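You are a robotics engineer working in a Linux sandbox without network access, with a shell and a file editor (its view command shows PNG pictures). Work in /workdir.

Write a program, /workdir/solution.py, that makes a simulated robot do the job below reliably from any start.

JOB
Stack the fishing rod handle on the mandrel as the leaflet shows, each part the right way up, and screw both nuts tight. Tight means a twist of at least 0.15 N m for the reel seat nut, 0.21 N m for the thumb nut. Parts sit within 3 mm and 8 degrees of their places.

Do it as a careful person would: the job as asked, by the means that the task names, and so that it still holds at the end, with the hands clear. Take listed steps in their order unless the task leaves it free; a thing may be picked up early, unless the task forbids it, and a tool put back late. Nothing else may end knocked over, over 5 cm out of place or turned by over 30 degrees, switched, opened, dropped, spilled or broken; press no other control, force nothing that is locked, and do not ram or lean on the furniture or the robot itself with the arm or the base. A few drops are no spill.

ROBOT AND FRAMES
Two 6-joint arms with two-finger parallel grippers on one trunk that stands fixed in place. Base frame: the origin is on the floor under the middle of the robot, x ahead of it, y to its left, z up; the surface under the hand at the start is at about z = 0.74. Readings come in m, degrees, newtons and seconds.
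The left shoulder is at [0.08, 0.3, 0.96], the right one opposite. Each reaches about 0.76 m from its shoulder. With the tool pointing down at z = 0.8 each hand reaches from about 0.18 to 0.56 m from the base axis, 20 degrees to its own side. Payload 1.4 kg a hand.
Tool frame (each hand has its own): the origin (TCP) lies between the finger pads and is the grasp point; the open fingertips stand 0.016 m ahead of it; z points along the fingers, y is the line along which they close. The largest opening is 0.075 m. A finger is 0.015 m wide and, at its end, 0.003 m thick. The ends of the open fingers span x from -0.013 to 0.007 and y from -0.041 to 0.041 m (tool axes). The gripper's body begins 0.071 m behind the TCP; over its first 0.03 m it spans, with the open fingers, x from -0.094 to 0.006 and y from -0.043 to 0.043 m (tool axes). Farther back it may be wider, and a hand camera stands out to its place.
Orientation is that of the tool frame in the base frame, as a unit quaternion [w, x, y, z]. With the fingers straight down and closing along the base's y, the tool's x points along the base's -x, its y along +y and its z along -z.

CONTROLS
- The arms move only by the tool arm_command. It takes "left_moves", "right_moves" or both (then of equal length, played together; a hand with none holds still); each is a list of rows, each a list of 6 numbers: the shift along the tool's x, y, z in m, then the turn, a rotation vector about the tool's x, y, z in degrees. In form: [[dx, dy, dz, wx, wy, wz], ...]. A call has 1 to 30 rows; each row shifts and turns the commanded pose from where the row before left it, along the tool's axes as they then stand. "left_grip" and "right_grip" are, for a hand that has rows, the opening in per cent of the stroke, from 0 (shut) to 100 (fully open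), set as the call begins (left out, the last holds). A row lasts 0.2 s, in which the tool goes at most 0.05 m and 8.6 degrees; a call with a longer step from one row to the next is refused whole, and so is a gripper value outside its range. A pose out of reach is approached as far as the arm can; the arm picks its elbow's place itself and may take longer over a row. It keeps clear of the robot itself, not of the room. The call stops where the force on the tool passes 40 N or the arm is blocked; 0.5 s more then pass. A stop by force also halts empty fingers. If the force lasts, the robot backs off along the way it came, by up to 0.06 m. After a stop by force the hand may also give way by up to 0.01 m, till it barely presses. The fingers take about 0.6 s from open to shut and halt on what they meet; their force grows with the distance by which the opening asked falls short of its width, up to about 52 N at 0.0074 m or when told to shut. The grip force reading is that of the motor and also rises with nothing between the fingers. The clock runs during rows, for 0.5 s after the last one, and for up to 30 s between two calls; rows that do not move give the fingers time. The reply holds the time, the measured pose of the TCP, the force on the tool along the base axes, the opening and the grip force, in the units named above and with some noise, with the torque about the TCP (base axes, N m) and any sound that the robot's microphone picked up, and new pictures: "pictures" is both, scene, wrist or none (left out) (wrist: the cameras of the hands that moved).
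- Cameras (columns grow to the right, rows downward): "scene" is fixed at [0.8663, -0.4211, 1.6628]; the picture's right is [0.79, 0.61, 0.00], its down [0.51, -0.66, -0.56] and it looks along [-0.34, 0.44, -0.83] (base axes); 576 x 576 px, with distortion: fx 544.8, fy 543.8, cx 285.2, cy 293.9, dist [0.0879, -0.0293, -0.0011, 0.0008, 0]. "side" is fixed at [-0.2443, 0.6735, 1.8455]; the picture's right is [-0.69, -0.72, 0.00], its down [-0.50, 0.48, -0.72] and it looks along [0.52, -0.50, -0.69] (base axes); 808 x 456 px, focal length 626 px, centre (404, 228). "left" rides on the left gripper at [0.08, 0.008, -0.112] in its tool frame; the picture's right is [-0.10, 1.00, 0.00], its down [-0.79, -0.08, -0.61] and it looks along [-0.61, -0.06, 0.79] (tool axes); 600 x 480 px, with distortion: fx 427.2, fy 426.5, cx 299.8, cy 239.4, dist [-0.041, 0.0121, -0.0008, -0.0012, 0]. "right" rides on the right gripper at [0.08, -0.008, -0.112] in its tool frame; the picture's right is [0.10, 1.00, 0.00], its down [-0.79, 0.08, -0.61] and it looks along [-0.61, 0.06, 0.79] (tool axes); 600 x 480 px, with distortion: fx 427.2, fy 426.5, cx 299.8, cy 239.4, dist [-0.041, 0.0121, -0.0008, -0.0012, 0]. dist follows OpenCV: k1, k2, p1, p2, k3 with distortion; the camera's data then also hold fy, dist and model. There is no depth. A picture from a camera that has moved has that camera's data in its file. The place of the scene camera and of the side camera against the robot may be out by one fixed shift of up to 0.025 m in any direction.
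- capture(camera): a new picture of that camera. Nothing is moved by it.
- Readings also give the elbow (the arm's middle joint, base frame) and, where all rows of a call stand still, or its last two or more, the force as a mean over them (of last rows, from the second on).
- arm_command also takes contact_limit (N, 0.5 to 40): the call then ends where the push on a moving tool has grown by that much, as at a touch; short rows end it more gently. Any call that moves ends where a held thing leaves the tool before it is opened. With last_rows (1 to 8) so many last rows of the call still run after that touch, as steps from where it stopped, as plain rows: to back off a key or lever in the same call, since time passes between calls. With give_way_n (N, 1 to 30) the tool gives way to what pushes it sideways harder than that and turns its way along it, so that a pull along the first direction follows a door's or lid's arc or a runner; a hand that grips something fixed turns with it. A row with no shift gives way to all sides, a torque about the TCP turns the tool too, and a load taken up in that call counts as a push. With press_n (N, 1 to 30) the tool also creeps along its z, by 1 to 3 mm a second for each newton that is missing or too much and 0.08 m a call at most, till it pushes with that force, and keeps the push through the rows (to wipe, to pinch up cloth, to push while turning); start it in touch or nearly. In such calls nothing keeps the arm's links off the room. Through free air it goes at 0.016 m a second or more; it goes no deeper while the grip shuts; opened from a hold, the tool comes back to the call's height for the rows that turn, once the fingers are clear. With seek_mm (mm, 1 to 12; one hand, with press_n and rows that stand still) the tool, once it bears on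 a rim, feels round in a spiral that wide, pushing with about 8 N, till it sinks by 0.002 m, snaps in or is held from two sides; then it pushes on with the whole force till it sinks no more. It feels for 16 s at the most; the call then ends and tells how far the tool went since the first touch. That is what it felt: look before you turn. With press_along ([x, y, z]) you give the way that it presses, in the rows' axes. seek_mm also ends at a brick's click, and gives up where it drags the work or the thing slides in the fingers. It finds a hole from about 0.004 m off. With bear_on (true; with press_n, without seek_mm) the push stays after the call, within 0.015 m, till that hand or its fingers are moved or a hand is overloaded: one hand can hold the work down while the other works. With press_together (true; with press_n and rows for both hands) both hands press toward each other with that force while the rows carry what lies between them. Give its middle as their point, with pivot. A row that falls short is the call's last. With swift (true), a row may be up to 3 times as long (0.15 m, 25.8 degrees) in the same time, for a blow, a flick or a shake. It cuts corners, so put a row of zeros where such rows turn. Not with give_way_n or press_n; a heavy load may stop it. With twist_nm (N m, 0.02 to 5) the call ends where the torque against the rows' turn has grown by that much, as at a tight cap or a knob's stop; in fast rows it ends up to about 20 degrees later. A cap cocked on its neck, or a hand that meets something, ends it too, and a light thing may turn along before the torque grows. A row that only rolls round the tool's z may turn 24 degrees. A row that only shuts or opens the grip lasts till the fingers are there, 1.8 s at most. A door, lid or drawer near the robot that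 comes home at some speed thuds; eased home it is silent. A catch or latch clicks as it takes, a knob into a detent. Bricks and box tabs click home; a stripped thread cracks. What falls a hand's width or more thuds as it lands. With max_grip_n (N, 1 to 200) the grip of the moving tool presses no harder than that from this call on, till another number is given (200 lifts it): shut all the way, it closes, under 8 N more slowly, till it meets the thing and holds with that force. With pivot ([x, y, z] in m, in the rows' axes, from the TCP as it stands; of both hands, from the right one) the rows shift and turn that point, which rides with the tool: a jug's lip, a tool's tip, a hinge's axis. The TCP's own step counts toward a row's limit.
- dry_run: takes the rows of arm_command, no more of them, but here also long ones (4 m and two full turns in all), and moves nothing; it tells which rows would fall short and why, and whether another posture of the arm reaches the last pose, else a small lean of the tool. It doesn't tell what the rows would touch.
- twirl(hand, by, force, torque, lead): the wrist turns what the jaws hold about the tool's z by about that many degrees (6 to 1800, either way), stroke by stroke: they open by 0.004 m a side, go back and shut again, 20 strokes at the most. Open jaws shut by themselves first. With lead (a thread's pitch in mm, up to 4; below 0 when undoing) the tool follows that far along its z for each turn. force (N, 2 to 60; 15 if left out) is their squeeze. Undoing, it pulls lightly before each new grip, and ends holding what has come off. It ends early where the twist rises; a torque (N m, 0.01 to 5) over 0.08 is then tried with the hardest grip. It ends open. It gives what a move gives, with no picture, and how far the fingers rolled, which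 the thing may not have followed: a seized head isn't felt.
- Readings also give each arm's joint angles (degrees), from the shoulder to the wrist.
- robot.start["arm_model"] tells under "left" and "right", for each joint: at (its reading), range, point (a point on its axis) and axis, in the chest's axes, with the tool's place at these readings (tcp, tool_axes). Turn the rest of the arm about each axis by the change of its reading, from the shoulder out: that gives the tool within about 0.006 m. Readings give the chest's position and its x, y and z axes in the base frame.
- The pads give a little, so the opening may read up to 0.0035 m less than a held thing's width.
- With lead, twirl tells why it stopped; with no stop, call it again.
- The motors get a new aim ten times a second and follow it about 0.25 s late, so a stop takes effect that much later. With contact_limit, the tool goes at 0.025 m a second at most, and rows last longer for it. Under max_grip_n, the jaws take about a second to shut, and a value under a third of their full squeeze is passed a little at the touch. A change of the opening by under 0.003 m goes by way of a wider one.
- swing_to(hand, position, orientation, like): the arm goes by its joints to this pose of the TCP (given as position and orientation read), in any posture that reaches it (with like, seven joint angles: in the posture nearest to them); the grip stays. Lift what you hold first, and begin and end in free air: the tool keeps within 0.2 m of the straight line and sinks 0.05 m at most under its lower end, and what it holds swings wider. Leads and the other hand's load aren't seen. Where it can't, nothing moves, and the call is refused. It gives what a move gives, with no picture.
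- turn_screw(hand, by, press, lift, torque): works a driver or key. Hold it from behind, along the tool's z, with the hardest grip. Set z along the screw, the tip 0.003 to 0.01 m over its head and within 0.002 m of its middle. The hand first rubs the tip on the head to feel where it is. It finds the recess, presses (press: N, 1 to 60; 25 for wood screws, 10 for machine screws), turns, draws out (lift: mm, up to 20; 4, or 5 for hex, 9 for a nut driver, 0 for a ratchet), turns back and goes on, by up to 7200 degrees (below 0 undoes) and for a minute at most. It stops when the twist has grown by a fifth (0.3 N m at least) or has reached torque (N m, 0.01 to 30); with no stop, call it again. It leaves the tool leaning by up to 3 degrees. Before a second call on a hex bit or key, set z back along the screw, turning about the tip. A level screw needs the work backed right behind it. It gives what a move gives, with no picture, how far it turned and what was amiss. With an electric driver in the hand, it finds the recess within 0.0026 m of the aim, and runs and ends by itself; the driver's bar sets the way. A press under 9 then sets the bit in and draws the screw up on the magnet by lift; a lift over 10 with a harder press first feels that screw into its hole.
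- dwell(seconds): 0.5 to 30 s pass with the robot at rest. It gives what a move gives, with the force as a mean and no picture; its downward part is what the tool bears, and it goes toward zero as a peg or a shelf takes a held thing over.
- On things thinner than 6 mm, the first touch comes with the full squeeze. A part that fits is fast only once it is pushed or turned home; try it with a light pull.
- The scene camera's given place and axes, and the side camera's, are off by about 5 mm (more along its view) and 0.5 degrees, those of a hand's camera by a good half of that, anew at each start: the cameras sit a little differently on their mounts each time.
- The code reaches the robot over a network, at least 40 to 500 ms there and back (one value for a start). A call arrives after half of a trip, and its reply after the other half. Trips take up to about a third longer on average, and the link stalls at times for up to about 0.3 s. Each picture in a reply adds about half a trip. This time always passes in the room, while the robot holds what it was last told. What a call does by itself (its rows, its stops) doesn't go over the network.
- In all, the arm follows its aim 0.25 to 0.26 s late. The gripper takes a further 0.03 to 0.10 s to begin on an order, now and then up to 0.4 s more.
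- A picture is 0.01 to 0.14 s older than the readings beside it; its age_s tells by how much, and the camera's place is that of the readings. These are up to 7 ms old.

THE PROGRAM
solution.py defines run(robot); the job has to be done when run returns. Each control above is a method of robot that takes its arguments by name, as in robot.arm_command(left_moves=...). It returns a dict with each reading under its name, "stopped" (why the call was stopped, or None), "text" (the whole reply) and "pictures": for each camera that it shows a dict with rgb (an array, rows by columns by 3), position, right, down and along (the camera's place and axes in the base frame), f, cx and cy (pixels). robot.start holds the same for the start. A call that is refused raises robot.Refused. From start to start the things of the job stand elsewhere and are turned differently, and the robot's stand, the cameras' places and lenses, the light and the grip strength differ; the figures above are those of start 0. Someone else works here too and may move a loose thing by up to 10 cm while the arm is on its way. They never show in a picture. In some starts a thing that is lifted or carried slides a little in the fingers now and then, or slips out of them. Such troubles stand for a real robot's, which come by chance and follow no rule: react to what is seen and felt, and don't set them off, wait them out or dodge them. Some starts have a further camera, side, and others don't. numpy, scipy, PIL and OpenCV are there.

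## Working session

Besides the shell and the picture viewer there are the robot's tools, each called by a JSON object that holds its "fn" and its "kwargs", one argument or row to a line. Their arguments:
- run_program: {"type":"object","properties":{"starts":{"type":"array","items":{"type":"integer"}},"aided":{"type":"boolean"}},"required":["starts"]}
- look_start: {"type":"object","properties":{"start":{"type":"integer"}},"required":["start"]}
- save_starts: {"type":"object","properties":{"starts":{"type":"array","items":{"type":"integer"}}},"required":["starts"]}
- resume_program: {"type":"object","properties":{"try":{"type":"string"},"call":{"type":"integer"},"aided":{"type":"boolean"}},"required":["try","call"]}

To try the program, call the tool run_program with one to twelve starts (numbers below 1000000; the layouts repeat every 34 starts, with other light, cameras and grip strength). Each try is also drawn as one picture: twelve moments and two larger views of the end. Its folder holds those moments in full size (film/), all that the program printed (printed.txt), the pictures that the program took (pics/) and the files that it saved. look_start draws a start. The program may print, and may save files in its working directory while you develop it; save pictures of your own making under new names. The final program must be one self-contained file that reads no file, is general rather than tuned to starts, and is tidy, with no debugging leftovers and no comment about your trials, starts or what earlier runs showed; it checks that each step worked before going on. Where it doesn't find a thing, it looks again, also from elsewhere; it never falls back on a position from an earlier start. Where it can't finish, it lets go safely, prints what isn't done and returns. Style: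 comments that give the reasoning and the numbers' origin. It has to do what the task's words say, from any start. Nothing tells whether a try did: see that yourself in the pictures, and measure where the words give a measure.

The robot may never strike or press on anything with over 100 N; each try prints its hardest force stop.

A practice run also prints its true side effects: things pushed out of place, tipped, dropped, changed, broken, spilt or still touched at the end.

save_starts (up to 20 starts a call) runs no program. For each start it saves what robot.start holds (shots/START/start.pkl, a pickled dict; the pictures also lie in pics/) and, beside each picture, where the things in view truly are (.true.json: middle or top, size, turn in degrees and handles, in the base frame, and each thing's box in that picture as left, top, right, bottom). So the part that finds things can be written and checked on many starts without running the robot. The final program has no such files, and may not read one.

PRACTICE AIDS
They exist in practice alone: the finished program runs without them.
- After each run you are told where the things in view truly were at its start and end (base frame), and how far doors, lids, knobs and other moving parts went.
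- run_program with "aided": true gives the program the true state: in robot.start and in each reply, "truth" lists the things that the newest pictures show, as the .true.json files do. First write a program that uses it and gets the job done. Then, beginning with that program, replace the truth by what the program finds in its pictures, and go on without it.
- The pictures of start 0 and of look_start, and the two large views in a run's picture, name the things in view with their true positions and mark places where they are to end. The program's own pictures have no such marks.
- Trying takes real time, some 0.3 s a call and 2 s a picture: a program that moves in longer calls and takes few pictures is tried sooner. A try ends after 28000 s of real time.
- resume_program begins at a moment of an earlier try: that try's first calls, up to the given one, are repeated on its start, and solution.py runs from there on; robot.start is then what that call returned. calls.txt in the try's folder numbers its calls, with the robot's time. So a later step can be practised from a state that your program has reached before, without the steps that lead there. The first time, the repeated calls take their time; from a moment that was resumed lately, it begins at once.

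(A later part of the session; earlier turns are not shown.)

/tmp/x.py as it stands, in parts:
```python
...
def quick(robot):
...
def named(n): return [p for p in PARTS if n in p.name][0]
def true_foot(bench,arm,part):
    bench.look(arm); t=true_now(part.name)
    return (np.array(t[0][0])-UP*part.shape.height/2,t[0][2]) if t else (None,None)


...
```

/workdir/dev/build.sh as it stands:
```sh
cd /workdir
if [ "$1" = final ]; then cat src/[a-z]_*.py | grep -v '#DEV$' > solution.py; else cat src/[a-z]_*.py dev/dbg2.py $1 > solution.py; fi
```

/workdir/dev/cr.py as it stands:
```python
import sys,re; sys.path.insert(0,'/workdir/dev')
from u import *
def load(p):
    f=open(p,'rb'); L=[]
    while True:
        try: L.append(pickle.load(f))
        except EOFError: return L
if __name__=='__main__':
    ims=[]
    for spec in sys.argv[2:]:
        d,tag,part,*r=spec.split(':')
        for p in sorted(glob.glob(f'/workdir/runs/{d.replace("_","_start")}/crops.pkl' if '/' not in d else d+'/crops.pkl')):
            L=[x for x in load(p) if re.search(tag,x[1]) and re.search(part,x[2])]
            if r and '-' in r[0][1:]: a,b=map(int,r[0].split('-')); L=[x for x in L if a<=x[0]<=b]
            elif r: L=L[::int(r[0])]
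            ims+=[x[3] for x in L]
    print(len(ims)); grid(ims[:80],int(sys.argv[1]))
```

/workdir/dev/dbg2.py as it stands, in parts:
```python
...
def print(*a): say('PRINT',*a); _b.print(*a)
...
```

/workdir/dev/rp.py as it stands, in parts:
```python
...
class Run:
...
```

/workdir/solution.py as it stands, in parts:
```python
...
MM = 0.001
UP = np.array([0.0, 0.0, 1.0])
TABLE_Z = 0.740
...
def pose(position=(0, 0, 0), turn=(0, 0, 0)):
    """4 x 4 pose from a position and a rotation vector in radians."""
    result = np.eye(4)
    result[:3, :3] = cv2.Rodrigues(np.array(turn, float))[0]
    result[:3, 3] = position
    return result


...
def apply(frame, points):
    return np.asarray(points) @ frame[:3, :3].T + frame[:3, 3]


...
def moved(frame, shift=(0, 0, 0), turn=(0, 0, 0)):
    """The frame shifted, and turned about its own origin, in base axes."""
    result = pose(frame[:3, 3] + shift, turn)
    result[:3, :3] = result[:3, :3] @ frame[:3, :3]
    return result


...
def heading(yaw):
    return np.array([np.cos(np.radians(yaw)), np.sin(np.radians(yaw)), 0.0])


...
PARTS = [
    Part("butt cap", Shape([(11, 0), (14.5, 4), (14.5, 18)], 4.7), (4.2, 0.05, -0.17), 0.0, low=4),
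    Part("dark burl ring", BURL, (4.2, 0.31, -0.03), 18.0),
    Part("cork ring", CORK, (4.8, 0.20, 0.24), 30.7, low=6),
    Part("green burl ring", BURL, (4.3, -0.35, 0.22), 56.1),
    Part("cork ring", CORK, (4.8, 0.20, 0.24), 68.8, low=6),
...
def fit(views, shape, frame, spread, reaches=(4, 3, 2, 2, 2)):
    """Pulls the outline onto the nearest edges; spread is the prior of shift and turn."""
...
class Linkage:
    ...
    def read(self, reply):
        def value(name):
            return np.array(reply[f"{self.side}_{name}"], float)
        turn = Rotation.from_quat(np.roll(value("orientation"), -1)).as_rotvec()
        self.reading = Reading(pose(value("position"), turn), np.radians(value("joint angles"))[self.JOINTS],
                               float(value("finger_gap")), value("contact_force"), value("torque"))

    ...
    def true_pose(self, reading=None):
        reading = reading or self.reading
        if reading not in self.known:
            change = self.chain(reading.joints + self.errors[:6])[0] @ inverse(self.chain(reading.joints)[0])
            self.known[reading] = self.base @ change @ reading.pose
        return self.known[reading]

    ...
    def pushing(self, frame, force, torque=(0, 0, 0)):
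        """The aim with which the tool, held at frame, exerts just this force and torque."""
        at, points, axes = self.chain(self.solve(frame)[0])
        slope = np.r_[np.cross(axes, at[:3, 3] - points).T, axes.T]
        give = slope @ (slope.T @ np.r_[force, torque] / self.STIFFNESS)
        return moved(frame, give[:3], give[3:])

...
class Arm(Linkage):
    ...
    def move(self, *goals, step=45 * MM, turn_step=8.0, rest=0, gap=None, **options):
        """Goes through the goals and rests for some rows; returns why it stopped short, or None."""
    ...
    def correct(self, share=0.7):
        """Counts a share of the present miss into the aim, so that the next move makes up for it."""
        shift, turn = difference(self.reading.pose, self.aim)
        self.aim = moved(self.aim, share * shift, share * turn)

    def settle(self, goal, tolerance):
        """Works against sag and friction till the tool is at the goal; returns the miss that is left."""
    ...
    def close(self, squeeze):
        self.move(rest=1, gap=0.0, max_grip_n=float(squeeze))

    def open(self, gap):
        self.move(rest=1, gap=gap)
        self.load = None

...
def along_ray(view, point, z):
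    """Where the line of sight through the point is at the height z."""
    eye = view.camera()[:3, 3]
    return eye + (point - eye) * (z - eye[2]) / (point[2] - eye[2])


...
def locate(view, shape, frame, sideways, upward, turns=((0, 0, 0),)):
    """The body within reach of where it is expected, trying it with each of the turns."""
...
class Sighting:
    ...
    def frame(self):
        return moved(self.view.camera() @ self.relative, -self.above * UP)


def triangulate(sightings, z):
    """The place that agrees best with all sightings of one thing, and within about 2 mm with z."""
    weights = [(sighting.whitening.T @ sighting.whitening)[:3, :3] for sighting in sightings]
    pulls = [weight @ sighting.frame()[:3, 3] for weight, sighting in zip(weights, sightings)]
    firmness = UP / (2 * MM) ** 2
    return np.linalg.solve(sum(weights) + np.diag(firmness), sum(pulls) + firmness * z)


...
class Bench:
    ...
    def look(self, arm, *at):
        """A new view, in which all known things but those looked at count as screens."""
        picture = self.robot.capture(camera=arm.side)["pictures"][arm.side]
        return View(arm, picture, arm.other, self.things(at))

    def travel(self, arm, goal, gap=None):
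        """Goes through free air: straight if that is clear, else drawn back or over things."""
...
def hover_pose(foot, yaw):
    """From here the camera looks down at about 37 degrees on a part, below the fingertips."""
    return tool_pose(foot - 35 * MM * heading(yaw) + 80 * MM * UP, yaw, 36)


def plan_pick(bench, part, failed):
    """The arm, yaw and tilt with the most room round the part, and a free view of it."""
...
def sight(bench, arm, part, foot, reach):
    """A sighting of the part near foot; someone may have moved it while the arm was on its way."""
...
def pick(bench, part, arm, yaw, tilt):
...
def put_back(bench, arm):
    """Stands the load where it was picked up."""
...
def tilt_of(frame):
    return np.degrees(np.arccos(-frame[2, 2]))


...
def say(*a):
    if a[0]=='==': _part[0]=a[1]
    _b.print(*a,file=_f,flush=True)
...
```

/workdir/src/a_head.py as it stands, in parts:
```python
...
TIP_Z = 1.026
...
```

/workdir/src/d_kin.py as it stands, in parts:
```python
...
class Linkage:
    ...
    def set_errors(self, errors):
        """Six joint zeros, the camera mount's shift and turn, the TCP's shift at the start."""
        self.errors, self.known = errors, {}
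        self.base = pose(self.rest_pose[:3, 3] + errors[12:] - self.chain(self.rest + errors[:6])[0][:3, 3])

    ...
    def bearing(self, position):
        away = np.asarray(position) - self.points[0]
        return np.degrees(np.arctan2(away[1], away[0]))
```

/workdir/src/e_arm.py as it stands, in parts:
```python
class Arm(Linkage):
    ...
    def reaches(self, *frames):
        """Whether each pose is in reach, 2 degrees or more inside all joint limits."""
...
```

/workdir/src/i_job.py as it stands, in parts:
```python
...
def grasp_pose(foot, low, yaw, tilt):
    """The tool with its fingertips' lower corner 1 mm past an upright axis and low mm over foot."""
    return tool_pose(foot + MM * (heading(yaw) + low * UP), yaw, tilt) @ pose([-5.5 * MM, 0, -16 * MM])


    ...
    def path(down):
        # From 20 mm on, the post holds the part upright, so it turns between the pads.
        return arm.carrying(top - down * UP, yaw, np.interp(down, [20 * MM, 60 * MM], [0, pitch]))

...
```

```bash
cd /workdir && grep -h "^R\|^cal" runs/023_start23/out.txt runs/023_start13/out.txt
```

```text
cal 022_23 0.0
R off [-1.5  2.4 -0.9]
R 52 0 0 6 [-0.2  0.3] 0.3 ride [3.5 2.5] [16.  0.] [0. 0.]
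R 52 0 0 20 [0.3 0.9] -1.5 ride [4.3 3.3] [15.  0.] [ 0. -2.]
R 52 0 0 p [-0.   0.5] 0.9 ride [3.  2.1] [16.2 14.7] [3. 0.]
R 52 0 4 6 [-1.1 -0.7] 3.2 ride [ 0.6 -0.2] [17.8 17.9] [4. 1.]
R 52 0 4 20 [-1.  -0.7] 1.4 ride [-0.4  0. ] [17.3  0. ] [0. 1.]
R 52 0 4 p [-0.8 -0.4] 2.9 ride [-0.  -0.1] [17.4 17.4] [-1.  1.]
R 52 -2 0 6 [-2.1  1.3] 1.5 ride [ 0.  -0.4] [0.] [0. 3.]
R 52 -2 0 20 [-1.4  0.1] 1.4 ride [0.7 0.5] [0.] [17.  5.]
R 52 -2 0 p [-2.1  0.7] 0.6 ride [0.5 0.2] [16. 16.] [30.  6.]
R 52 -2 4 6 [-2.5 -1.3] 4.8 ride [0.5 0.4] [0.] [32.  7.]
R 52 -2 4 20 [-0.1  1.9] 10.3 ride [-6.1 -5.4] [0.] [62. 11.]
R 52 -2 4 p [-3.8 -1.5] 5.3 ride [-0.4  0. ] [16. 16.] [81. 12.]
R 52 2 0 6 [2.5 0.8] 0.7 ride [-0.8 -0.3] [0.] [84. 13.]
R lost [ 0.6 -0.2  0.7] 37
cal 022_13 0.0
R off [-2.1  1.3  0.2]
R 25 0 0 6 [-0.7  0.9] 0.7 ride [1.4 0. ] [17.6 16.9] [0. 0.]
R 25 0 0 20 [0.4 0.6] 0.7 ride [1.4 0.2] [17.3 16.9] [0. 0.]
R 25 0 0 p [-0.7  0.4] 2.5 ride [0.4 0.1] [17.3 17.3] [ 1. -1.]
R 25 0 4 6 [-0.7 -0. ] 7.0 ride [ 0.5 -0.1] [17.6 17.6] [ 0. -1.]
R 25 0 4 20 [-1.1 -0.2] 7.1 ride [1.5 0.1] [17.3 17.3] [-1.  1.]
R 25 0 4 p [0.2 0.1] 7.1 ride [ 0.4 -0.4] [17.3 17.3] [0. 5.]
R 25 -2 0 6 [-1.7  0.5] 1.8 ride [1. 0.] [18.4 18.4] [-1.  1.]
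R 25 -2 0 20 [-2.5  0.5] 2.5 ride [0.8 0.2] [16.6  0. ] [0. 2.]
R 25 -2 0 p [-2.1  1. ] 0.0 ride [ 0.1 -0.1] [16.9 14.4] [8. 4.]
R 25 -2 4 6 [-2.9  0.2] 4.4 ride [ 0.1 -0.1] [17.3  4.7] [12.  4.]
R 25 -2 4 20 [-2.9 -0.2] 6.0 ride [0.2 0.1] [16.9  0. ] [13.  5.]
R 25 -2 4 p [-2.3  0.1] 3.8 ride [-0.5 -0.1] [16.9 13.7] [17.  6.]
R 25 2 0 6 [2.3 0.9] 0.9 ride [0.5 0. ] [17.3 16.2] [21.  8.]
R 25 2 0 20 [1.7 0.9] 0.2 ride [ 0.7 -0.4] [17.3 17.3] [1. 2.]
R 25 2 0 p [1.7 1. ] -0.6 ride [ 0.2 -0.4] [17.3 17.3] [0. 1.]
R 25 2 4 6 [1.2 0.1] 6.0 ride [0.7 0.3] [17.6 17.6] [0. 2.]
R 25 2 4 20 [ 2.  -0.1] 4.4 ride [-0.4 -0. ] [17.3 17.3] [0. 2.]
R 25 2 4 p [ 0.5 -0.3] 6.6 ride [ 0.6 -0.1] [17.6 17.6] [-3.  3.]
R 25 4 0 6 [4.  0.2] 4.2 ride [1.6 0.2] [0.] [-2.  5.]
R 25 4 0 20 [3.9 0.6] 1.5 ride [1.3 0.1] [0.] [-11.   4.]
R 25 4 0 p [4.2 0.5] 3.1 ride [4.  0.5] [18.7 15.8] [-21.   3.]
R 25 4 4 6 [2.6 0.1] 7.4 ride [2.3 0.1] [15.1 15.1] [-22.   4.]
R 25 4 4 20 [ 4.  -0.2] 6.9 ride [1.2 0.5] [0.] [-8. -8.]
R 25 4 4 p [3.1 0.1] 4.4 ride [1.6 0.9] [18.  15.1] [-32. -13.]
```

```bash
cd /workdir && python3 - <<'E'
import sys; sys.path.insert(0,'/workdir/dev')
from rp import *
r=Run('022_23')
print(np.degrees(r.b.left.limits).round())
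for a in r.b.arms:
    a.set_errors(np.zeros(15))
    for m in ([.5,.06],[.5,-.04],[.55,.01]):
        top=np.r_[m,TIP_Z+.012]
        print(a.side,m,[min([t for t in range(0,70,2) if a.reaches(grasp_pose(top,0,a.bearing(top)+d,t))] or [99]) for d in(-90,-60,-30,0,30,60,90)])
E
grep -h -B1 "^  #.* [LR][34] .*" /dev/null; python3 dev/cone.py 'burl|trim|seat nut|cushion|washer|thumb' '022_start2[134]' | cut -c1-150 | sort -k3,3
```

```text
[[-148.  173.]
 [ -88.  118.]
 [   2.  175.]
 [ -88.   88.]
 [   2.  178.]
 [-118.  118.]]
left [0.5, 0.06] [99, 52, 36, 32, 36, 52, 99]
left [0.5, -0.04] [99, 68, 46, 42, 46, 68, 99]
left [0.55, 0.01] [99, 99, 48, 44, 48, 99, 99]
right [0.5, 0.06] [99, 99, 48, 44, 48, 99, 99]
right [0.5, -0.04] [99, 56, 38, 34, 38, 56, 99]
right [0.55, 0.01] [99, 99, 52, 46, 52, 99, 99]
022_21 532 clam r [ 0.2 -0.6 -4.9] [ 0.7 -0.6  0.4] Fz 1.0 23.0/22 23.0/22 in hand fw 2.7 up -5.1 pitch -5
022_24 570 clam r [ 1.2 -0.5 -3.5] [ 0.8  0.4 -0. ] Fz 1.4 22.9/26 22.9/26 in hand fw 2.9 up -1.4 pitch -7
022_21 319 cush r [ 0.6  0.5 -3. ] [0.8 0.4 0. ] Fz -0.3 23.2/21 23.2/21 in hand fw 2.5 up -2.3 pitch -4
022_23 332 cush r [ 0.2 -0.9 -3.1] [-0.1  0.4 -0.4] Fz 0.4 23.5/22 23.5/21 in hand fw 2.0 up -4.1 pitch -5
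022_24 335 cush r [ 1.4 -0.3 -3. ] [ 0.5  0.1 -0.5] Fz 0.2 23.4/26 23.4/27 in hand fw 2.9 up -3.1 pitch -3
022_21 83 dark l [ 0.7 -0.2  4.2] [ 0.   0.  -0.1] Fz 0.6 26.7/20 26.7/20 in hand fw -1.0 up 3.7 pitch -2
022_23 87 dark l [ 1.  -1.1  2.6] [0.5 0.9 0. ] Fz 0.5 26.9/20 26.9/21 in hand fw 1.3 up 1.9 pitch -4
022_24 87 dark l [ 1.2 -0.1  3.6] [0.1 0.1 0.2] Fz 0.6 27.6/26 27.6/26 in hand fw 2.4 up 3.5 pitch -3
022_21 132 gree l [0.7 0.3 2.7] [ 0.6 -0.4 -0.2] Fz -0.3 27.8/21 27.8/21 in hand fw 3.4 up 1.9 pitch -3
022_23 135 gree l [1.  0.4 3.1] [ 0.8 -0.2 -0.1] Fz 0.5 28.0/21 28.0/21 in hand fw 0.4 up 2.2 pitch -4
022_24 138 gree l [ 1.4 -1.   2.5] [ 0.2  0.  -0.3] Fz 0.8 27.6/27 27.6/27 in hand fw 3.1 up 1.8 pitch -2
022_21 180 red  l [ 1.  -0.1  3.1] [ 0.   0.2 -0.2] Fz -0.1 26.9/22 26.9/22 in hand fw 2.1 up 3.8 pitch -1
022_23 184 red  l [ 0.4 -0.2  2.7] [ 0.5  0.5 -1. ] Fz 0.8 26.9/21 26.9/22 in hand fw -3.9 up 2.2 pitch -1
022_24 189 red  l [1.5 0.2 2.7] [0.2 0.5 0.2] Fz 0.4 26.8/26 26.8/26 in hand fw 0.5 up 4.2 pitch -1
022_21 350 reel r [ 0.5 -0.   0.8] [ 0.8 -0.7  0.3] Fz 1.5 24.6/21 24.6/21 in hand fw 1.9 up 1.7 pitch -1
022_23 374 reel r [1.6 0.3 0.5] [ 0.5 -0.5  0. ] Fz 1.6 24.2/26 24.2/26 in hand fw -0.7 up 0.0 pitch -4
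022_24 368 reel r [ 0.4 -0.1  1.4] [ 0.3  0.6 -0.2] Fz 0.5 23.7/20 23.6/27 in hand fw -0.6 up 2.0 pitch -5
022_21 556 thum l [1.1 0.3 3.2] [0.9 0.1 0.3] Fz 1.0 28.1/21 28.1/21 in hand fw 4.5 up 4.0 pitch -1
022_24 591 thum r [ 0.8 -0.1  4.2] [ 1.2 -0.5  0.1] Fz 0.7 28.3/22 28.3/21 in hand fw 1.7 up 5.3 pitch -1
022_21 205 trim r [1.1 0.  1.2] [ 0.3 -0.4  0.4] Fz 0.1 28.1/21 28.1/21 in hand fw 3.1 up 2.5 pitch -1
022_23 214 trim r [ 1.5 -0.7  1.3] [ 0.6 -0.1  0. ] Fz 1.2 27.8/27 27.8/27 in hand fw 3.0 up 1.4 pitch -1
022_24 214 trim r [0.9 0.9 2.5] [ 1.1 -0.1  0. ] Fz 1.4 26.8/21 26.8/21 in hand fw 2.3 up 2.8 pitch -1
```

```bash
cd /workdir && cat > dev/x_cone.py <<'E'

def run(robot):
    robot,bench=quick(robot); arm=bench.right; part=named('winding'); foot=bench.places[part]; rng=np.random.RandomState(int(foot[0]*1e4))
    for p in PARTS: bench.places.setdefault(p,np.array([0,0,0.]))
    # clear the trim ring and the hood out of the way
    for k,p in enumerate([named('trim'),named('hood')]):
        for _ in range(3):
            try:
                pick(bench,p,*plan_pick(bench,p,[])); arm.origin=np.array([.36+.06*k,-.40,TABLE_Z]),-20; put_back(bench,arm); break
            except Trouble as t: say('R',t)
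    _,yaw,_=plan_pick(bench,part,[]); tilt=52
    bench.travel(arm,hover_pose(foot,yaw),part.opening)
    steep=sight(bench,arm,part,foot,10*MM); foot=along_ray(steep.view,steep.frame()[:3,3],foot[2])
    arm.settle(grasp_pose(foot,18,yaw,tilt),4*MM); foot=triangulate([steep,sight(bench,arm,part,foot,5*MM)],foot[2])
    off=foot-true_foot(bench,arm,part)[0]; say('R off',off*1e3); home=foot.copy(); h=heading(yaw)
    def corner(f):
        T=arm.true_pose(); c=apply(T,[.0055,0,.016])-f; return np.array([c@h,c[2]])*1e3
    for fw,mode in [(fw,mode) for mode in(6,3,12) for fw in(0,3,-1,1,4,2,-2,5)]:
        f,tl=true_foot(bench,arm,part)
        if f is None or tl>10: say('R lost',f,tl); break
        foot=np.r_[(f+off)[:2],home[2]]; at=foot+h*(fw-1)*MM
        arm.settle(grasp_pose(at,3,yaw,tilt),1*MM); G=grasp_pose(at,0,yaw,tilt); arm.move(G); arm.correct(1.0); arm.move(arm.pushing(G,-3*UP))
        v=bench.look(arm,part); s=locate(v,part.shape,pose(foot),4*MM,4*MM); s=fit([v],part.shape,s.frame,[8*MM]*3+[.005]*3)
        c0=corner(foot); cs=corner(s.frame[:3,3]); Fz=arm.reading.force[2]
        arm.close(mode)
        c1=corner(foot); g=[arm.reading.gap*1e3]; arm.correct(1.0); T=arm.true_pose()
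        if g[0]>10:
            arm.move(moved(T,12*MM*UP),step=6*MM); g.append(arm.reading.gap*1e3)
            back=np.r_[(home-foot)[:2],0]
            if g[-1]>10: arm.move(*[moved(T,12*MM*UP+np.cross(h,UP)*d) for d in(.015,-.015,.015,0)],rest=10); g.append(arm.reading.gap*1e3)
            if g[-1]>10: arm.move(moved(T,12*MM*UP+back),moved(T,back),step=6*MM); arm.open(part.opening); foot=home
        arm.move(grasp_pose(foot,20,yaw,tilt),step=15*MM)
        if arm.reading.gap<.03: arm.open(part.opening)
        say('R',fw,mode,c0,'seen',cs,Fz,'ride',c1-c0,np.array(g),(f+off-home)[:2]*1e3)
E
cat dev/cal_.py dev/x_cone.py > /tmp/x.py; sh dev/build.sh /tmp/x.py; python3 -c "import ast;ast.parse(open('solution.py').read())"
```

```text
(no output)
```

{"fn": "run_program", "kwargs": {
  "starts": [23,13,18],
  "aided": true
}}

```text
start 23: the program ran to its end; ended at 272 s after 264 calls; force stops 0; side effects: none; picture: runs/024_start23/film.png
truly, at the start (base frame, m): butt cap middle [0.45, 0.272, 0.758], turned -91.0 degrees; dark burl ring middle [0.542, 0.401, 0.755], turned -91.0 degrees; cork ring middle [0.451, 0.337, 0.762], turned -91.0 degrees; green burl ring middle [0.54, 0.271, 0.755], turned -91.0 degrees; cork ring middle [0.452, 0.402, 0.762], turned -91.0 degrees; red burl ring middle [0.541, 0.336, 0.755], turned -91.0 degrees; trim ring middle [0.458, -0.207, 0.753], turned -110.0 degrees; reel seat middle [0.521, -0.298, 0.793], turned -110.0 degrees; wooden insert middle [0.366, 0.095, 0.759], turned -57.0 degrees; sliding hood middle [0.436, -0.268, 0.755], turned -110.0 degrees; cushion ring middle [0.534, -0.165, 0.759], turned -110.0 degrees; tapered foregrip middle [0.496, 0.337, 0.764], turned -91.0 degrees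; winding check middle [0.501, -0.222, 0.753], turned -110.0 degrees; clamp washer middle [0.48, -0.146, 0.758], turned -110.0 degrees; reel seat nut middle [0.546, -0.238, 0.754], turned -110.0 degrees; thumb nut middle [0.398, -0.01, 0.747], turned -91.0 degrees
truly, at the end (base frame, m): butt cap middle [0.45, 0.272, 0.758], turned -91.0 degrees; dark burl ring middle [0.542, 0.401, 0.755], turned -91.0 degrees; cork ring middle [0.451, 0.337, 0.762], turned -91.0 degrees; green burl ring middle [0.54, 0.271, 0.755], turned -91.0 degrees; cork ring middle [0.452, 0.402, 0.762], turned -91.0 degrees; red burl ring middle [0.541, 0.336, 0.755], turned -91.0 degrees; trim ring middle [0.361, -0.399, 0.744], turned -143.0 degrees; reel seat middle [0.57, -0.299, 0.793], turned -102.0 degrees; wooden insert middle [0.366, 0.095, 0.759], turned -57.0 degrees; sliding hood middle [0.42, -0.4, 0.746], turned -133.0 degrees; cushion ring middle [0.557, -0.165, 0.759], turned -103.0 degrees; tapered foregrip middle [0.496, 0.337, 0.764], turned -91.0 degrees; winding check middle [0.449, -0.245, 0.744], turned -40.0 degrees; clamp washer middle [0.503, -0.152, 0.758], turned -102.0 degrees; reel seat nut middle [0.569, -0.208, 0.754], turned -101.0 degrees; thumb nut middle [0.398, -0.01, 0.747], turned -91.0 degrees

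start 13: the program ran to its end; ended at 421 s after 320 calls; force stops 0; side effects: none; picture: runs/024_start13/film.png
truly, at the start (base frame, m): butt cap middle [0.57, 0.223, 0.758], turned -89.0 degrees; dark burl ring middle [0.659, 0.354, 0.755], turned -89.0 degrees; cork ring middle [0.569, 0.288, 0.762], turned -89.0 degrees; green burl ring middle [0.66, 0.224, 0.755], turned -89.0 degrees; cork ring middle [0.569, 0.353, 0.762], turned -89.0 degrees; red burl ring middle [0.659, 0.289, 0.755], turned -89.0 degrees; trim ring middle [0.4, -0.217, 0.753], turned -87.0 degrees; reel seat middle [0.493, -0.277, 0.793], turned -87.0 degrees; wooden insert middle [0.572, 0.144, 0.759], turned -118.0 degrees; sliding hood middle [0.403, -0.282, 0.755], turned -87.0 degrees; cushion ring middle [0.454, -0.149, 0.759], turned -87.0 degrees; tapered foregrip middle [0.614, 0.288, 0.764], turned -89.0 degrees; winding check middle [0.445, -0.215, 0.753], turned -87.0 degrees; clamp washer middle [0.397, -0.152, 0.758], turned -87.0 degrees; reel seat nut middle [0.493, -0.212, 0.754], turned -87.0 degrees; thumb nut middle [0.462, -0.074, 0.747], turned -97.0 degrees
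truly, at the end (base frame, m): butt cap middle [0.57, 0.223, 0.758], turned -89.0 degrees; dark burl ring middle [0.659, 0.354, 0.755], turned -89.0 degrees; cork ring middle [0.569, 0.288, 0.762], turned -89.0 degrees; green burl ring middle [0.66, 0.224, 0.755], turned -89.0 degrees; cork ring middle [0.569, 0.353, 0.762], turned -89.0 degrees; red burl ring middle [0.659, 0.289, 0.755], turned -89.0 degrees; trim ring middle [0.362, -0.401, 0.744], turned -128.0 degrees; reel seat middle [0.495, -0.271, 0.793], turned -88.0 degrees; wooden insert middle [0.572, 0.144, 0.759], turned -118.0 degrees; sliding hood middle [0.421, -0.401, 0.746], turned -113.0 degrees; cushion ring middle [0.457, -0.144, 0.759], turned -88.0 degrees; tapered foregrip middle [0.614, 0.288, 0.764], turned -89.0 degrees; winding check middle [0.425, -0.217, 0.753], turned -118.0 degrees; clamp washer middle [0.4, -0.146, 0.758], turned -88.0 degrees; reel seat nut middle [0.496, -0.207, 0.754], turned -88.0 degrees; thumb nut middle [0.462, -0.074, 0.747], turned -97.0 degrees

start 18: the program ran to its end; ended at 305 s after 305 calls; force stops 0; side effects: none; picture: runs/024_start18/film.png
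truly, at the start (base frame, m): butt cap middle [0.54, 0.221, 0.758], turned -82.0 degrees; dark burl ring middle [0.611, 0.362, 0.755], turned -82.0 degrees; cork ring middle [0.531, 0.285, 0.762], turned -82.0 degrees; green burl ring middle [0.629, 0.233, 0.755], turned -82.0 degrees; cork ring middle [0.522, 0.349, 0.762], turned -82.0 degrees; red burl ring middle [0.62, 0.298, 0.755], turned -82.0 degrees; trim ring middle [0.396, -0.188, 0.753], turned -110.0 degrees; reel seat middle [0.458, -0.28, 0.793], turned -110.0 degrees; wooden insert middle [0.352, 0.113, 0.759], turned -89.0 degrees; sliding hood middle [0.373, -0.249, 0.755], turned -110.0 degrees; cushion ring middle [0.471, -0.146, 0.759], turned -110.0 degrees; tapered foregrip middle [0.576, 0.291, 0.764], turned -82.0 degrees; winding check middle [0.438, -0.203, 0.753], turned -110.0 degrees; clamp washer middle [0.418, -0.127, 0.758], turned -110.0 degrees; reel seat nut middle [0.483, -0.22, 0.754], turned -110.0 degrees; thumb nut middle [0.41, 0.054, 0.747], turned -113.0 degrees
truly, at the end (base frame, m): butt cap middle [0.54, 0.221, 0.758], turned -82.0 degrees; dark burl ring middle [0.611, 0.362, 0.755], turned -82.0 degrees; cork ring middle [0.531, 0.285, 0.762], turned -82.0 degrees; green burl ring middle [0.629, 0.233, 0.755], turned -82.0 degrees; cork ring middle [0.522, 0.349, 0.762], turned -82.0 degrees; red burl ring middle [0.62, 0.298, 0.755], turned -82.0 degrees; trim ring middle [0.359, -0.4, 0.744], turned -149.0 degrees; reel seat middle [0.468, -0.276, 0.793], turned -110.0 degrees; wooden insert middle [0.352, 0.113, 0.759], turned -89.0 degrees; sliding hood middle [0.417, -0.401, 0.746], turned -145.0 degrees; cushion ring middle [0.479, -0.144, 0.759],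 turned -110.0 degrees; tapered foregrip middle [0.576, 0.291, 0.764], turned -82.0 degrees; winding check middle [0.365, -0.237, 0.753], turned 163.0 degrees; clamp washer middle [0.425, -0.124, 0.758], turned -110.0 degrees; reel seat nut middle [0.491, -0.217, 0.754], turned -110.0 degrees; thumb nut middle [0.41, 0.054, 0.747], turned -113.0 degrees
```

```bash
cd /workdir && for s in 23 13 18; do echo $s; grep -h "^R" runs/024_start$s/out.txt | sed 's/  */ /g;s/\[ /[/g;s/^R //' | sort -n -s -k1,1; done
```

```text
23
-2 6 [-1.5 -0.9] seen [-4.3 1.1] 2.4 ride [-0.5 -0.1] [0.] [-53. -25.]
-2 3 [-9.3 -5.9] seen [-5.6 -5.8] -1.6 ride [-0.4 -0.8] [0.] [-86. -32.]
-2 12 [-9.9 -7.3] seen [-12.6 -5.3] 0.6 ride [0.1 -0. ] [0.] [-64. -25.]
-1 6 [-1.7 -1.4] seen [0.7 0.9] 5.7 ride [0.1 0.1] [17.9 15.7 15.4] [3. -3.]
-1 3 [-8.2 -6.6] seen [-8.3 -6.7] -0.4 ride [-1. -1.1] [0.] [-111. -43.]
-1 12 [-7.8 -6. ] seen [-10.1 -4.7] -0.6 ride [-1. -0.6] [0.] [-78. -28.]
off [-0.7 1.2 -1. ]
0 6 [-0.9 -0.1] seen [0. 1.4] 0.1 ride [-0.3 -0.5] [0.] [0. 0.]
0 3 [-7.4 -6. ] seen [-4.4 -7.2] -0.1 ride [-0.5 -0.8] [0.] [-126. -47.]
0 12 [-7.8 -6.1] seen [-5.5 -5.9] -0.5 ride [-0.2 0.1] [0.] [-96. -35.]
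1 6 [0.4 -1.3] seen [-5.8 1.7] 4.6 ride [0. -0.2] [17.6 17.4 17.4] [2. -6.]
1 3 [-6.6 -6.5] seen [-8.8 -7.2] -1.0 ride [-0.2 0.1] [0.] [-106. -42.]
1 12 [-6.8 -6.3] seen [-7.7 -5.6] 1.1 ride [-0.4 -0.4] [0.] [-75. -26.]
2 6 [1.1 -0.8] seen [-0.2 1. ] 2.9 ride [1. 0.5] [17.8 0. ] [-33. -22.]
2 3 [-4.7 -6.7] seen [-8.1 -5.7] 1.5 ride [-0.9 -1.1] [0.] [-94. -34.]
2 12 [2.1 -0.9] seen [4.5 -0.3] 1.1 ride [-8.2 -6.1] [0.] [-70. -27.]
3 6 [1.4 -1.2] seen [-3.5 1.1] 5.3 ride [1.7 0.7] [17.4 15.7 15.2] [25. 4.]
3 3 [-4.5 -6.9] seen [2.3 -8.8] 1.7 ride [-0.2 0.3] [0.] [-118. -44.]
3 12 [-5.1 -6.5] seen [-6.3 -5.4] 1.8 ride [-1. -0.7] [0.] [-84. -30.]
4 6 [1.9 -1.6] seen [0.5 1.3] 6.6 ride [1.3 0.2] [17.1 0. ] [2. -5.]
4 3 [2.8 -1.2] seen [-5.6 -0.7] 3.8 ride [-7.4 -6. ] [0.] [-101. -39.]
4 12 [4.1 -0.9] seen [9.9 -0.6] 2.8 ride [-3. -1.9] [13.9 0.3] [-70. -26.]
5 6 [3.9 -1. ] seen [0.2 1.1] 4.7 ride [0.9 0.1] [17.8 0. ] [-42. -22.]
5 3 [5.2 -1.1] seen [4.4 -0.1] 3.7 ride [-3. -3.1] [0.] [-84. -31.]
5 12 [3.7 -1.1] seen [8.5 -0.8] 3.3 ride [-7.1 -6.4] [0.] [-62. -25.]
13
-2 6 [-1.2 0.6] seen [2.9 0.9] 3.3 ride [0.6 0.3] [18. 18. 18.] [-40. -8.]
-2 3 [-1.1 0.9] seen [3.5 1. ] 4.5 ride [-0.2 0.2] [18.4 17.6 17.6] [-55. -8.]
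-2 12 [-1.4 0.9] seen [1.6 0.9] 1.8 ride [1.2 -0.2] [17.6 17.3 17.3] [-40. -7.]
-1 6 [-0.6 -0.3] seen [4. 0.5] 5.4 ride [0.8 0.3] [17.6 17.6 17.6] [-1. 1.]
-1 3 [-0.3 0.4] seen [-1.9 1.5] 4.6 ride [-0.3 0.2] [18. 17.6 17.6] [-23. -1.]
-1 12 [1.2 1. ] seen [4.9 1. ] 3.1 ride [-0.9 0.1] [17.6 15.8 15.8] [-63. -15.]
off [-1.2 2.8 -0.8]
0 6 [0.7 0. ] seen [5.1 0.5] 4.7 ride [-0.4 0.1] [17.6 17.6 17.6] [0. 0.]
0 3 [0.8 0.5] seen [5.1 0.7] 4.8 ride [0.3 0.3] [18. 18. 18.] [-21. -1.]
0 12 [1.2 0.3] seen [5.7 0.7] 4.1 ride [0.4 0.5] [17.3 0. ] [-24. -7.]
1 6 [-0.3 -0.5] seen [-4. 1.7] 6.8 ride [0.6 0.2] [17.3 17.6 17.6] [-2. 0.]
1 3 [0.9 -0.2] seen [5.4 0.6] 7.6 ride [0.3 0.2] [17.6 17.6 17.6] [-2. 2.]
1 12 [1.2 -0.4] seen [-3.7 2. ] 6.6 ride [0.1 0.2] [17.3 16.9 16.6] [5. 1.]
2 6 [3.4 0.8] seen [2.6 1.5] 3.1 ride [-0.5 -0.1] [17.6 0. ] [-23. -5.]
2 3 [3. 0.6] seen [7.2 0.8] 1.5 ride [-0.2 -0.1] [17.3 0. ] [-35. -6.]
2 12 [3.1 0.6] seen [6.5 0.8] 2.0 ride [0. 0.1] [16.9 0. ] [-23. -6.]
3 6 [2.9 -0. ] seen [6.6 1. ] 5.1 ride [0.2 0.2] [18. 17.3 16.6] [-1. 2.]
3 3 [2.8 -0.1] seen [8.8 0.5] 6.2 ride [0.7 0.1] [17.3 0. ] [-1. 2.]
3 12 [3.6 0.8] seen [7. 0.8] 1.5 ride [0.4 0.1] [15.5 0. ] [-43. -11.]
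4 6 [3.5 -0.8] seen [8.1 0.7] 8.6 ride [0.9 0.1] [16.2 0. ] [1. -1.]
4 3 [4.4 -0.4] seen [8.4 0.6] 6.3 ride [0.2 -0. ] [17.3 0. ] [-2. 1.]
4 12 [3.7 -0.5] seen [8.2 0.5] 6.6 ride [0.6 0.3] [16.2 0. ] [0. -3.]
5 6 [5. -0.2] seen [1. 1.7] 6.0 ride [1.1 0.2] [15.8 0. ] [1. 2.]
5 3 [4.8 -0.2] seen [8.6 0.6] 5.3 ride [0.6 0. ] [17.3 16.6 0. ] [-1. 2.]
5 12 [6.3 -0.1] seen [9.4 1. ] 6.0 ride [0.3 0.6] [15.1 0. ] [0. 2.]
18
-2 6 [-2. -0.2] seen [-5.7 0.3] 1.7 ride [-0.6 -0.1] [0.] [-64. -25.]
-2 3 [-1.9 -0.4] seen [-6.3 1.7] 3.1 ride [0.2 0.2] [17.8 14.3 14.1] [0. -2.]
-2 12 [-1.4 -0.4] seen [-2.8 1.4] 3.0 ride [-0.6 0. ] [0.] [-69. -32.]
-1 6 [-2.3 -0. ] seen [1.2 0.1] 1.8 ride [-0.1 -0.2] [0.] [-32. -11.]
-1 3 [-2.1 -0.8] seen [-3.3 1.4] 6.1 ride [0.7 -0. ] [17.7 17.7 17.3] [3. -2.]
-1 12 [-2.3 -0.4] seen [1.7 0. ] 2.8 ride [-0.2 0.1] [0.] [-56. -22.]
off [-0. 2.3 -2. ]
0 6 [1. -0.2] seen [-0.5 1.7] 3.6 ride [0.4 0.2] [18.1 0. ] [0. 0.]
0 3 [-1. -0.9] seen [-1.7 1.1] 4.9 ride [0.5 0.1] [0.] [3. 2.]
0 12 [-1. -0.2] seen [-2.6 1.7] 3.8 ride [1.2 0.1] [0.] [-50. -20.]
1 6 [2.4 -0.3] seen [-4.6 1.9] 3.4 ride [0.3 0.6] [16.6 0. ] [-16. -8.]
1 3 [1.1 -0.9] seen [-3.3 1.3] 4.2 ride [0.6 0.2] [17.7 17.7 17.7] [-4. -4.]
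1 12 [1.4 -0.3] seen [4.1 1.2] 3.7 ride [1.1 0.1] [17.3 14.1 1.5] [-37. -17.]
2 6 [1.8 -0.3] seen [3.9 0.3] 3.5 ride [1. 0.1] [17.8 0. ] [-50. -21.]
2 3 [1.6 -0.1] seen [0.1 1. ] 1.7 ride [0. 0.1] [17.8 17.8 17.8] [-25. -8.]
2 12 [0.9 -0.5] seen [-1. 0.9] 2.6 ride [3. 2.] [15.6 0. ] [-51. -28.]
3 6 [4. -0.4] seen [-0.3 1.5] 2.9 ride [0.7 0.7] [16.3 0.9] [-19. -8.]
3 3 [1.8 -0.7] seen [-3.3 1.8] 5.6 ride [0.1 -0.1] [17.8 17.8 17.8] [18. 7.]
3 12 [2.7 -0.1] seen [7. 1.6] 3.5 ride [0.8 0.2] [16.9 0. ] [-37. -17.]
4 6 [3.7 -0.3] seen [9.9 -0.5] 2.3 ride [1.6 1. ] [15.6 0. ] [-35. -14.]
4 3 [4.2 -0.8] seen [-0.4 1.4] 5.1 ride [0.6 0.2] [17.5 0. ] [0. -2.]
4 12 [4.5 -0.5] seen [7.9 0.2] 4.6 ride [1.8 1.9] [14.5 0. ] [-37. -24.]
5 6 [3.4 -0.3] seen [-1.9 1.5] 2.8 ride [-0.5 -0.1] [17.8 17.8 17.8] [-52. -22.]
5 3 [5.7 -0.5] seen [1. 1.5] 3.1 ride [-0.3 0.1] [17.1 0. ] [2. -7.]
5 12 [4.8 -0.5] seen [-2.5 2. ] 4.4 ride [0.8 1.1] [10.3 0. ] [-56. -29.]
```

```bash
cd /workdir && cat > dev/x_cone.py <<'E'

def run(robot):
    robot,bench=quick(robot); arm=bench.right; part=named('winding'); foot=bench.places[part]
    for p in PARTS: bench.places.setdefault(p,np.array([0,0,0.]))
    for k,p in enumerate([named('trim'),named('hood')]):
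        for _ in range(3):
            try:
                pick(bench,p,*plan_pick(bench,p,[])); arm.origin=np.array([.36+.06*k,-.40,TABLE_Z]),-20; put_back(bench,arm); break
            except Trouble as t: say('R',t)
    _,yaw,_=plan_pick(bench,part,[]); h=heading(yaw); OFF={}
    bench.travel(arm,hover_pose(foot,yaw),part.opening)
    steep=sight(bench,arm,part,foot,10*MM); foot=along_ray(steep.view,steep.frame()[:3,3],foot[2])
    arm.settle(grasp_pose(foot,18,yaw,52),4*MM); foot=triangulate([steep,sight(bench,arm,part,foot,5*MM)],foot[2])
    home=true_foot(bench,arm,part)[0]; OFF[52]=foot-home
    for t in (3,):
        arm.settle(grasp_pose(foot,12,yaw,t),2*MM); s=sight(bench,arm,part,foot,5*MM); OFF[t]=along_ray(s.view,s.frame()[:3,3],foot[2])-home
    say('R off',[o*1e3 for o in OFF.values()])
    def corner(f):
        T=arm.true_pose(); c=apply(T,[.0055,0,.016])-f; return np.array([c@h,c[2]])*1e3
    todo=TRIALS[:]; n=0
    while todo and n<60:
        n+=1; f,tl=true_foot(bench,arm,part)
        if f is None or tl>10 or f[2]<.746: say('R lost',f,tl); break
        tilt,fw,press,sq,gap=(3,4+n%3,0,4,0) if np.linalg.norm(f-home)>.012 else todo.pop(0)
        foot=f+OFF[tilt]; at=foot+h*(fw-1)*MM
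        if abs(tilt-tilt_of(arm.true_pose()))>10: arm.move(grasp_pose(at,20,yaw,tilt))
        arm.settle(grasp_pose(at,3,yaw,tilt),1*MM); G=grasp_pose(at,0,yaw,tilt); arm.move(G)
        if press: arm.correct(1.0); arm.move(arm.pushing(G,-press*UP))
        c0=corner(foot); Fz=arm.reading.force[2]
        arm.move(rest=1,gap=gap*MM,max_grip_n=float(sq))
        c1=corner(foot); g=[arm.reading.gap*1e3]; arm.correct(1.0); T=arm.true_pose()
        if g[0]>14:
            arm.move(moved(T,12*MM*UP),step=6*MM); g.append(arm.reading.gap*1e3)
            back=np.r_[(home-f)[:2],0]
            if g[-1]>14: arm.move(*[moved(T,12*MM*UP+np.cross(h,UP)*d) for d in(.015,-.015,.015,0)],moved(T,12*MM*UP+back),rest=3); g.append(arm.reading.gap*1e3)
            if g[-1]>14: arm.move(moved(T,back+MM*UP),step=6*MM); arm.open(part.opening); foot=home+OFF[tilt]
        arm.move(grasp_pose(foot,20,yaw,tilt),step=15*MM)
        if arm.reading.gap<.03: arm.open(part.opening)
        say('R',tilt,fw,press,sq,gap,c0,Fz,'ride',c1-c0,np.array(g),'was at',round((f-home)@h*1e3))
TRIALS=[(3,fw,0,sq,0) for fw in(5,2,8,0,10) for sq in(3,10)]+[(52,fw,0,sq,gap) for fw in(0,-2,2,-1,1) for sq,gap in((1.5,0),(3,0),(3,12))]
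E
cat dev/cal_.py dev/x_cone.py > /tmp/x.py; sh dev/build.sh /tmp/x.py; python3 -c "import ast;ast.parse(open('solution.py').read())"
```

```text
(no output)
```

{"fn": "run_program", "kwargs": {
  "starts": [23,18,25],
  "aided": true
}}

```text
start 23: the program ran to its end; ended at 88 s after 78 calls; force stops 0; side effects: none; picture: runs/025_start23/film.png
truly, at the start (base frame, m): butt cap middle [0.45, 0.272, 0.758], turned -91.0 degrees; dark burl ring middle [0.542, 0.401, 0.755], turned -91.0 degrees; cork ring middle [0.451, 0.337, 0.762], turned -91.0 degrees; green burl ring middle [0.54, 0.271, 0.755], turned -91.0 degrees; cork ring middle [0.452, 0.402, 0.762], turned -91.0 degrees; red burl ring middle [0.541, 0.336, 0.755], turned -91.0 degrees; trim ring middle [0.458, -0.207, 0.753], turned -110.0 degrees; reel seat middle [0.521, -0.298, 0.793], turned -110.0 degrees; wooden insert middle [0.366, 0.095, 0.759], turned -57.0 degrees; sliding hood middle [0.436, -0.268, 0.755], turned -110.0 degrees; cushion ring middle [0.534, -0.165, 0.759], turned -110.0 degrees; tapered foregrip middle [0.496, 0.337, 0.764], turned -91.0 degrees; winding check middle [0.501, -0.222, 0.753], turned -110.0 degrees; clamp washer middle [0.48, -0.146, 0.758], turned -110.0 degrees; reel seat nut middle [0.546, -0.238, 0.754], turned -110.0 degrees; thumb nut middle [0.398, -0.01, 0.747], turned -91.0 degrees
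truly, at the end (base frame, m): butt cap middle [0.45, 0.272, 0.758], turned -91.0 degrees; dark burl ring middle [0.542, 0.401, 0.755], turned -91.0 degrees; cork ring middle [0.451, 0.337, 0.762], turned -91.0 degrees; green burl ring middle [0.54, 0.271, 0.755], turned -91.0 degrees; cork ring middle [0.452, 0.402, 0.762], turned -91.0 degrees; red burl ring middle [0.541, 0.336, 0.755], turned -91.0 degrees; trim ring middle [0.361, -0.4, 0.744], turned -143.0 degrees; reel seat middle [0.521, -0.299, 0.793], turned -110.0 degrees; wooden insert middle [0.366, 0.095, 0.759], turned -57.0 degrees; sliding hood middle [0.42, -0.398, 0.746], turned -134.0 degrees; cushion ring middle [0.534, -0.165, 0.759], turned -110.0 degrees; tapered foregrip middle [0.496, 0.337, 0.764], turned -91.0 degrees; winding check middle [0.401, -0.238, 0.744], turned -13.0 degrees; clamp washer middle [0.48, -0.146, 0.758], turned -110.0 degrees; reel seat nut middle [0.546, -0.239, 0.754], turned -110.0 degrees; thumb nut middle [0.398, -0.01, 0.747], turned -91.0 degrees

start 18: the program crashed; ended at 35 s after 28 calls; force stops 0; side effects: none; picture: runs/025_start18/film.png
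truly, at the start (base frame, m): butt cap middle [0.54, 0.221, 0.758], turned -82.0 degrees; dark burl ring middle [0.611, 0.362, 0.755], turned -82.0 degrees; cork ring middle [0.531, 0.285, 0.762], turned -82.0 degrees; green burl ring middle [0.629, 0.233, 0.755], turned -82.0 degrees; cork ring middle [0.522, 0.349, 0.762], turned -82.0 degrees; red burl ring middle [0.62, 0.298, 0.755], turned -82.0 degrees; trim ring middle [0.396, -0.188, 0.753], turned -110.0 degrees; reel seat middle [0.458, -0.28, 0.793], turned -110.0 degrees; wooden insert middle [0.352, 0.113, 0.759], turned -89.0 degrees; sliding hood middle [0.373, -0.249, 0.755], turned -110.0 degrees; cushion ring middle [0.471, -0.146, 0.759], turned -110.0 degrees; tapered foregrip middle [0.576, 0.291, 0.764], turned -82.0 degrees; winding check middle [0.438, -0.203, 0.753], turned -110.0 degrees; clamp washer middle [0.418, -0.127, 0.758], turned -110.0 degrees; reel seat nut middle [0.483, -0.22, 0.754], turned -110.0 degrees; thumb nut middle [0.41, 0.054, 0.747], turned -113.0 degrees
truly, at the end (base frame, m): butt cap middle [0.54, 0.221, 0.758], turned -82.0 degrees; dark burl ring middle [0.611, 0.362, 0.755], turned -82.0 degrees; cork ring middle [0.531, 0.285, 0.762], turned -82.0 degrees; green burl ring middle [0.629, 0.233, 0.755], turned -82.0 degrees; cork ring middle [0.522, 0.349, 0.762], turned -82.0 degrees; red burl ring middle [0.62, 0.298, 0.755], turned -82.0 degrees; trim ring middle [0.36, -0.4, 0.744], turned -149.0 degrees; reel seat middle [0.458, -0.28, 0.793], turned -110.0 degrees; wooden insert middle [0.352, 0.113, 0.759], turned -89.0 degrees; sliding hood middle [0.417, -0.4, 0.746], turned -145.0 degrees; cushion ring middle [0.471, -0.146, 0.759], turned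 -110.0 degrees; tapered foregrip middle [0.576, 0.291, 0.764], turned -82.0 degrees; winding check middle [0.406, -0.267, 0.753], turned -110.0 degrees; clamp washer middle [0.418, -0.127, 0.758], turned -110.0 degrees; reel seat nut middle [0.483, -0.22, 0.754], turned -110.0 degrees; thumb nut middle [0.41, 0.054, 0.747], turned -113.0 degrees
Traceback (most recent call last):
  File "solution.py", line 1620, in run
    arm.settle(grasp_pose(foot,18,yaw,52),4*MM); foot=triangulate([steep,sight(bench,arm,part,foot,5*MM)],foot[2])
                                                                         ~~~~~^^^^^^^^^^^^^^^^^^^^^^^^^^
  File "solution.py", line 1155, in sight
    raise Trouble("it isn't where it was")
<run_path>.Trouble: it isn't where it was

start 25: the program ran to its end; ended at 86 s after 74 calls; force stops 0; side effects: none; picture: runs/025_start25/film.png
truly, at the start (base frame, m): butt cap middle [0.39, 0.262, 0.758], turned -99.0 degrees; dark burl ring middle [0.499, 0.377, 0.755], turned -99.0 degrees; cork ring middle [0.4, 0.326, 0.762], turned -99.0 degrees; green burl ring middle [0.479, 0.248, 0.755], turned -99.0 degrees; cork ring middle [0.41, 0.39, 0.762], turned -99.0 degrees; red burl ring middle [0.489, 0.312, 0.755], turned -99.0 degrees; trim ring middle [0.396, -0.19, 0.753], turned -94.0 degrees; reel seat middle [0.482, -0.261, 0.793], turned -94.0 degrees; wooden insert middle [0.375, 0.055, 0.759], turned -106.0 degrees; sliding hood middle [0.392, -0.255, 0.755], turned -94.0 degrees; cushion ring middle [0.457, -0.129, 0.759], turned -94.0 degrees; tapered foregrip middle [0.445, 0.319, 0.764], turned -99.0 degrees; winding check middle [0.441, -0.193, 0.753], turned -94.0 degrees; clamp washer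 middle [0.4, -0.125, 0.758], turned -94.0 degrees; reel seat nut middle [0.489, -0.196, 0.754], turned -94.0 degrees; thumb nut middle [0.429, -0.036, 0.747], turned -105.0 degrees
truly, at the end (base frame, m): butt cap middle [0.39, 0.262, 0.758], turned -99.0 degrees; dark burl ring middle [0.499, 0.377, 0.755], turned -99.0 degrees; cork ring middle [0.4, 0.326, 0.762], turned -99.0 degrees; green burl ring middle [0.479, 0.248, 0.755], turned -99.0 degrees; cork ring middle [0.41, 0.39, 0.762], turned -99.0 degrees; red burl ring middle [0.489, 0.312, 0.755], turned -99.0 degrees; trim ring middle [0.356, -0.399, 0.744], turned -130.0 degrees; reel seat middle [0.482, -0.262, 0.793], turned -93.0 degrees; wooden insert middle [0.375, 0.055, 0.759], turned -106.0 degrees; sliding hood middle [0.416, -0.4, 0.746], turned -122.0 degrees; cushion ring middle [0.457, -0.13, 0.759], turned -93.0 degrees; tapered foregrip middle [0.445, 0.319, 0.764], turned -99.0 degrees; winding check middle [0.356, -0.198, 0.749], turned 176.0 degrees; clamp washer middle [0.4, -0.126, 0.758], turned -93.0 degrees; reel seat nut middle [0.488, -0.197, 0.754], turned -93.0 degrees; thumb nut middle [0.429, -0.036, 0.747], turned -105.0 degrees
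```

```bash
cd /workdir && for s in 23 18 25; do echo $s; grep -h "^R" runs/025_start$s/out.txt | sed 's/  */ /g;s/\[ /[/g;s/^R //;s/was at/@/;s/ride //' ; done
```

```text
23
off [array([-0.7, 1.8, -1.3]), array([0.6, 1.5, -1.3])]
3 5 0 3 0 [5. 0.8] 1.6 [0.5 0.6] [0.] @ 0
3 5 0 10 0 [5.4 0.9] 0.8 [-0.1 -0. ] [0.] @ -9
3 4 0 4 0 [4.1 0.9] 2.9 [0.1 -0.1] [0.] @ -15
3 5 0 4 0 [4.8 0.9] 2.2 [0.2 -0.1] [0.] @ -23
3 6 0 4 0 [5.4 1.5] 0.6 [0.8 -0.3] [0.] @ -31
3 4 0 4 0 [3.9 1. ] 1.1 [0.1 0. ] [0.] @ -37
lost [0.4 -0.2 0.7] 0
18
25
off [array([0.1, 2.5, -1.3]), array([0.4, 2.1, -1.3])]
3 5 0 3 0 [4.7 2.4] 5.8 [0.4 -0.4] [0.] @ 0
3 6 0 4 0 [7.5 2.1] 6.3 [-1.4 -0.4] [0.] @ -21
3 4 0 4 0 [0.9 2.4] 9.7 [0.1 -0.3] [17.7 0. ] @ -31
3 5 0 4 0 [5.6 2.4] 7.9 [-0.5 -0.1] [0.] @ -59
3 6 0 4 0 [5.1 2. ] 12.5 [0. -0.] [26.8 10.4] @ -66
lost [0.4 -0.2 0.7] 30
```

```bash
cd /workdir && sed -i 's/(3,4+n%3,0,4,0)/(3,-3-n%3,0,4,0)/; s/for fw in(5,2,8,0,10)/for fw in(-5,-2,-8,0,-10)/' dev/x_cone.py; cat dev/cal_.py dev/x_cone.py > /tmp/x.py; sh dev/build.sh /tmp/x.py
```

```text
(no output)
```

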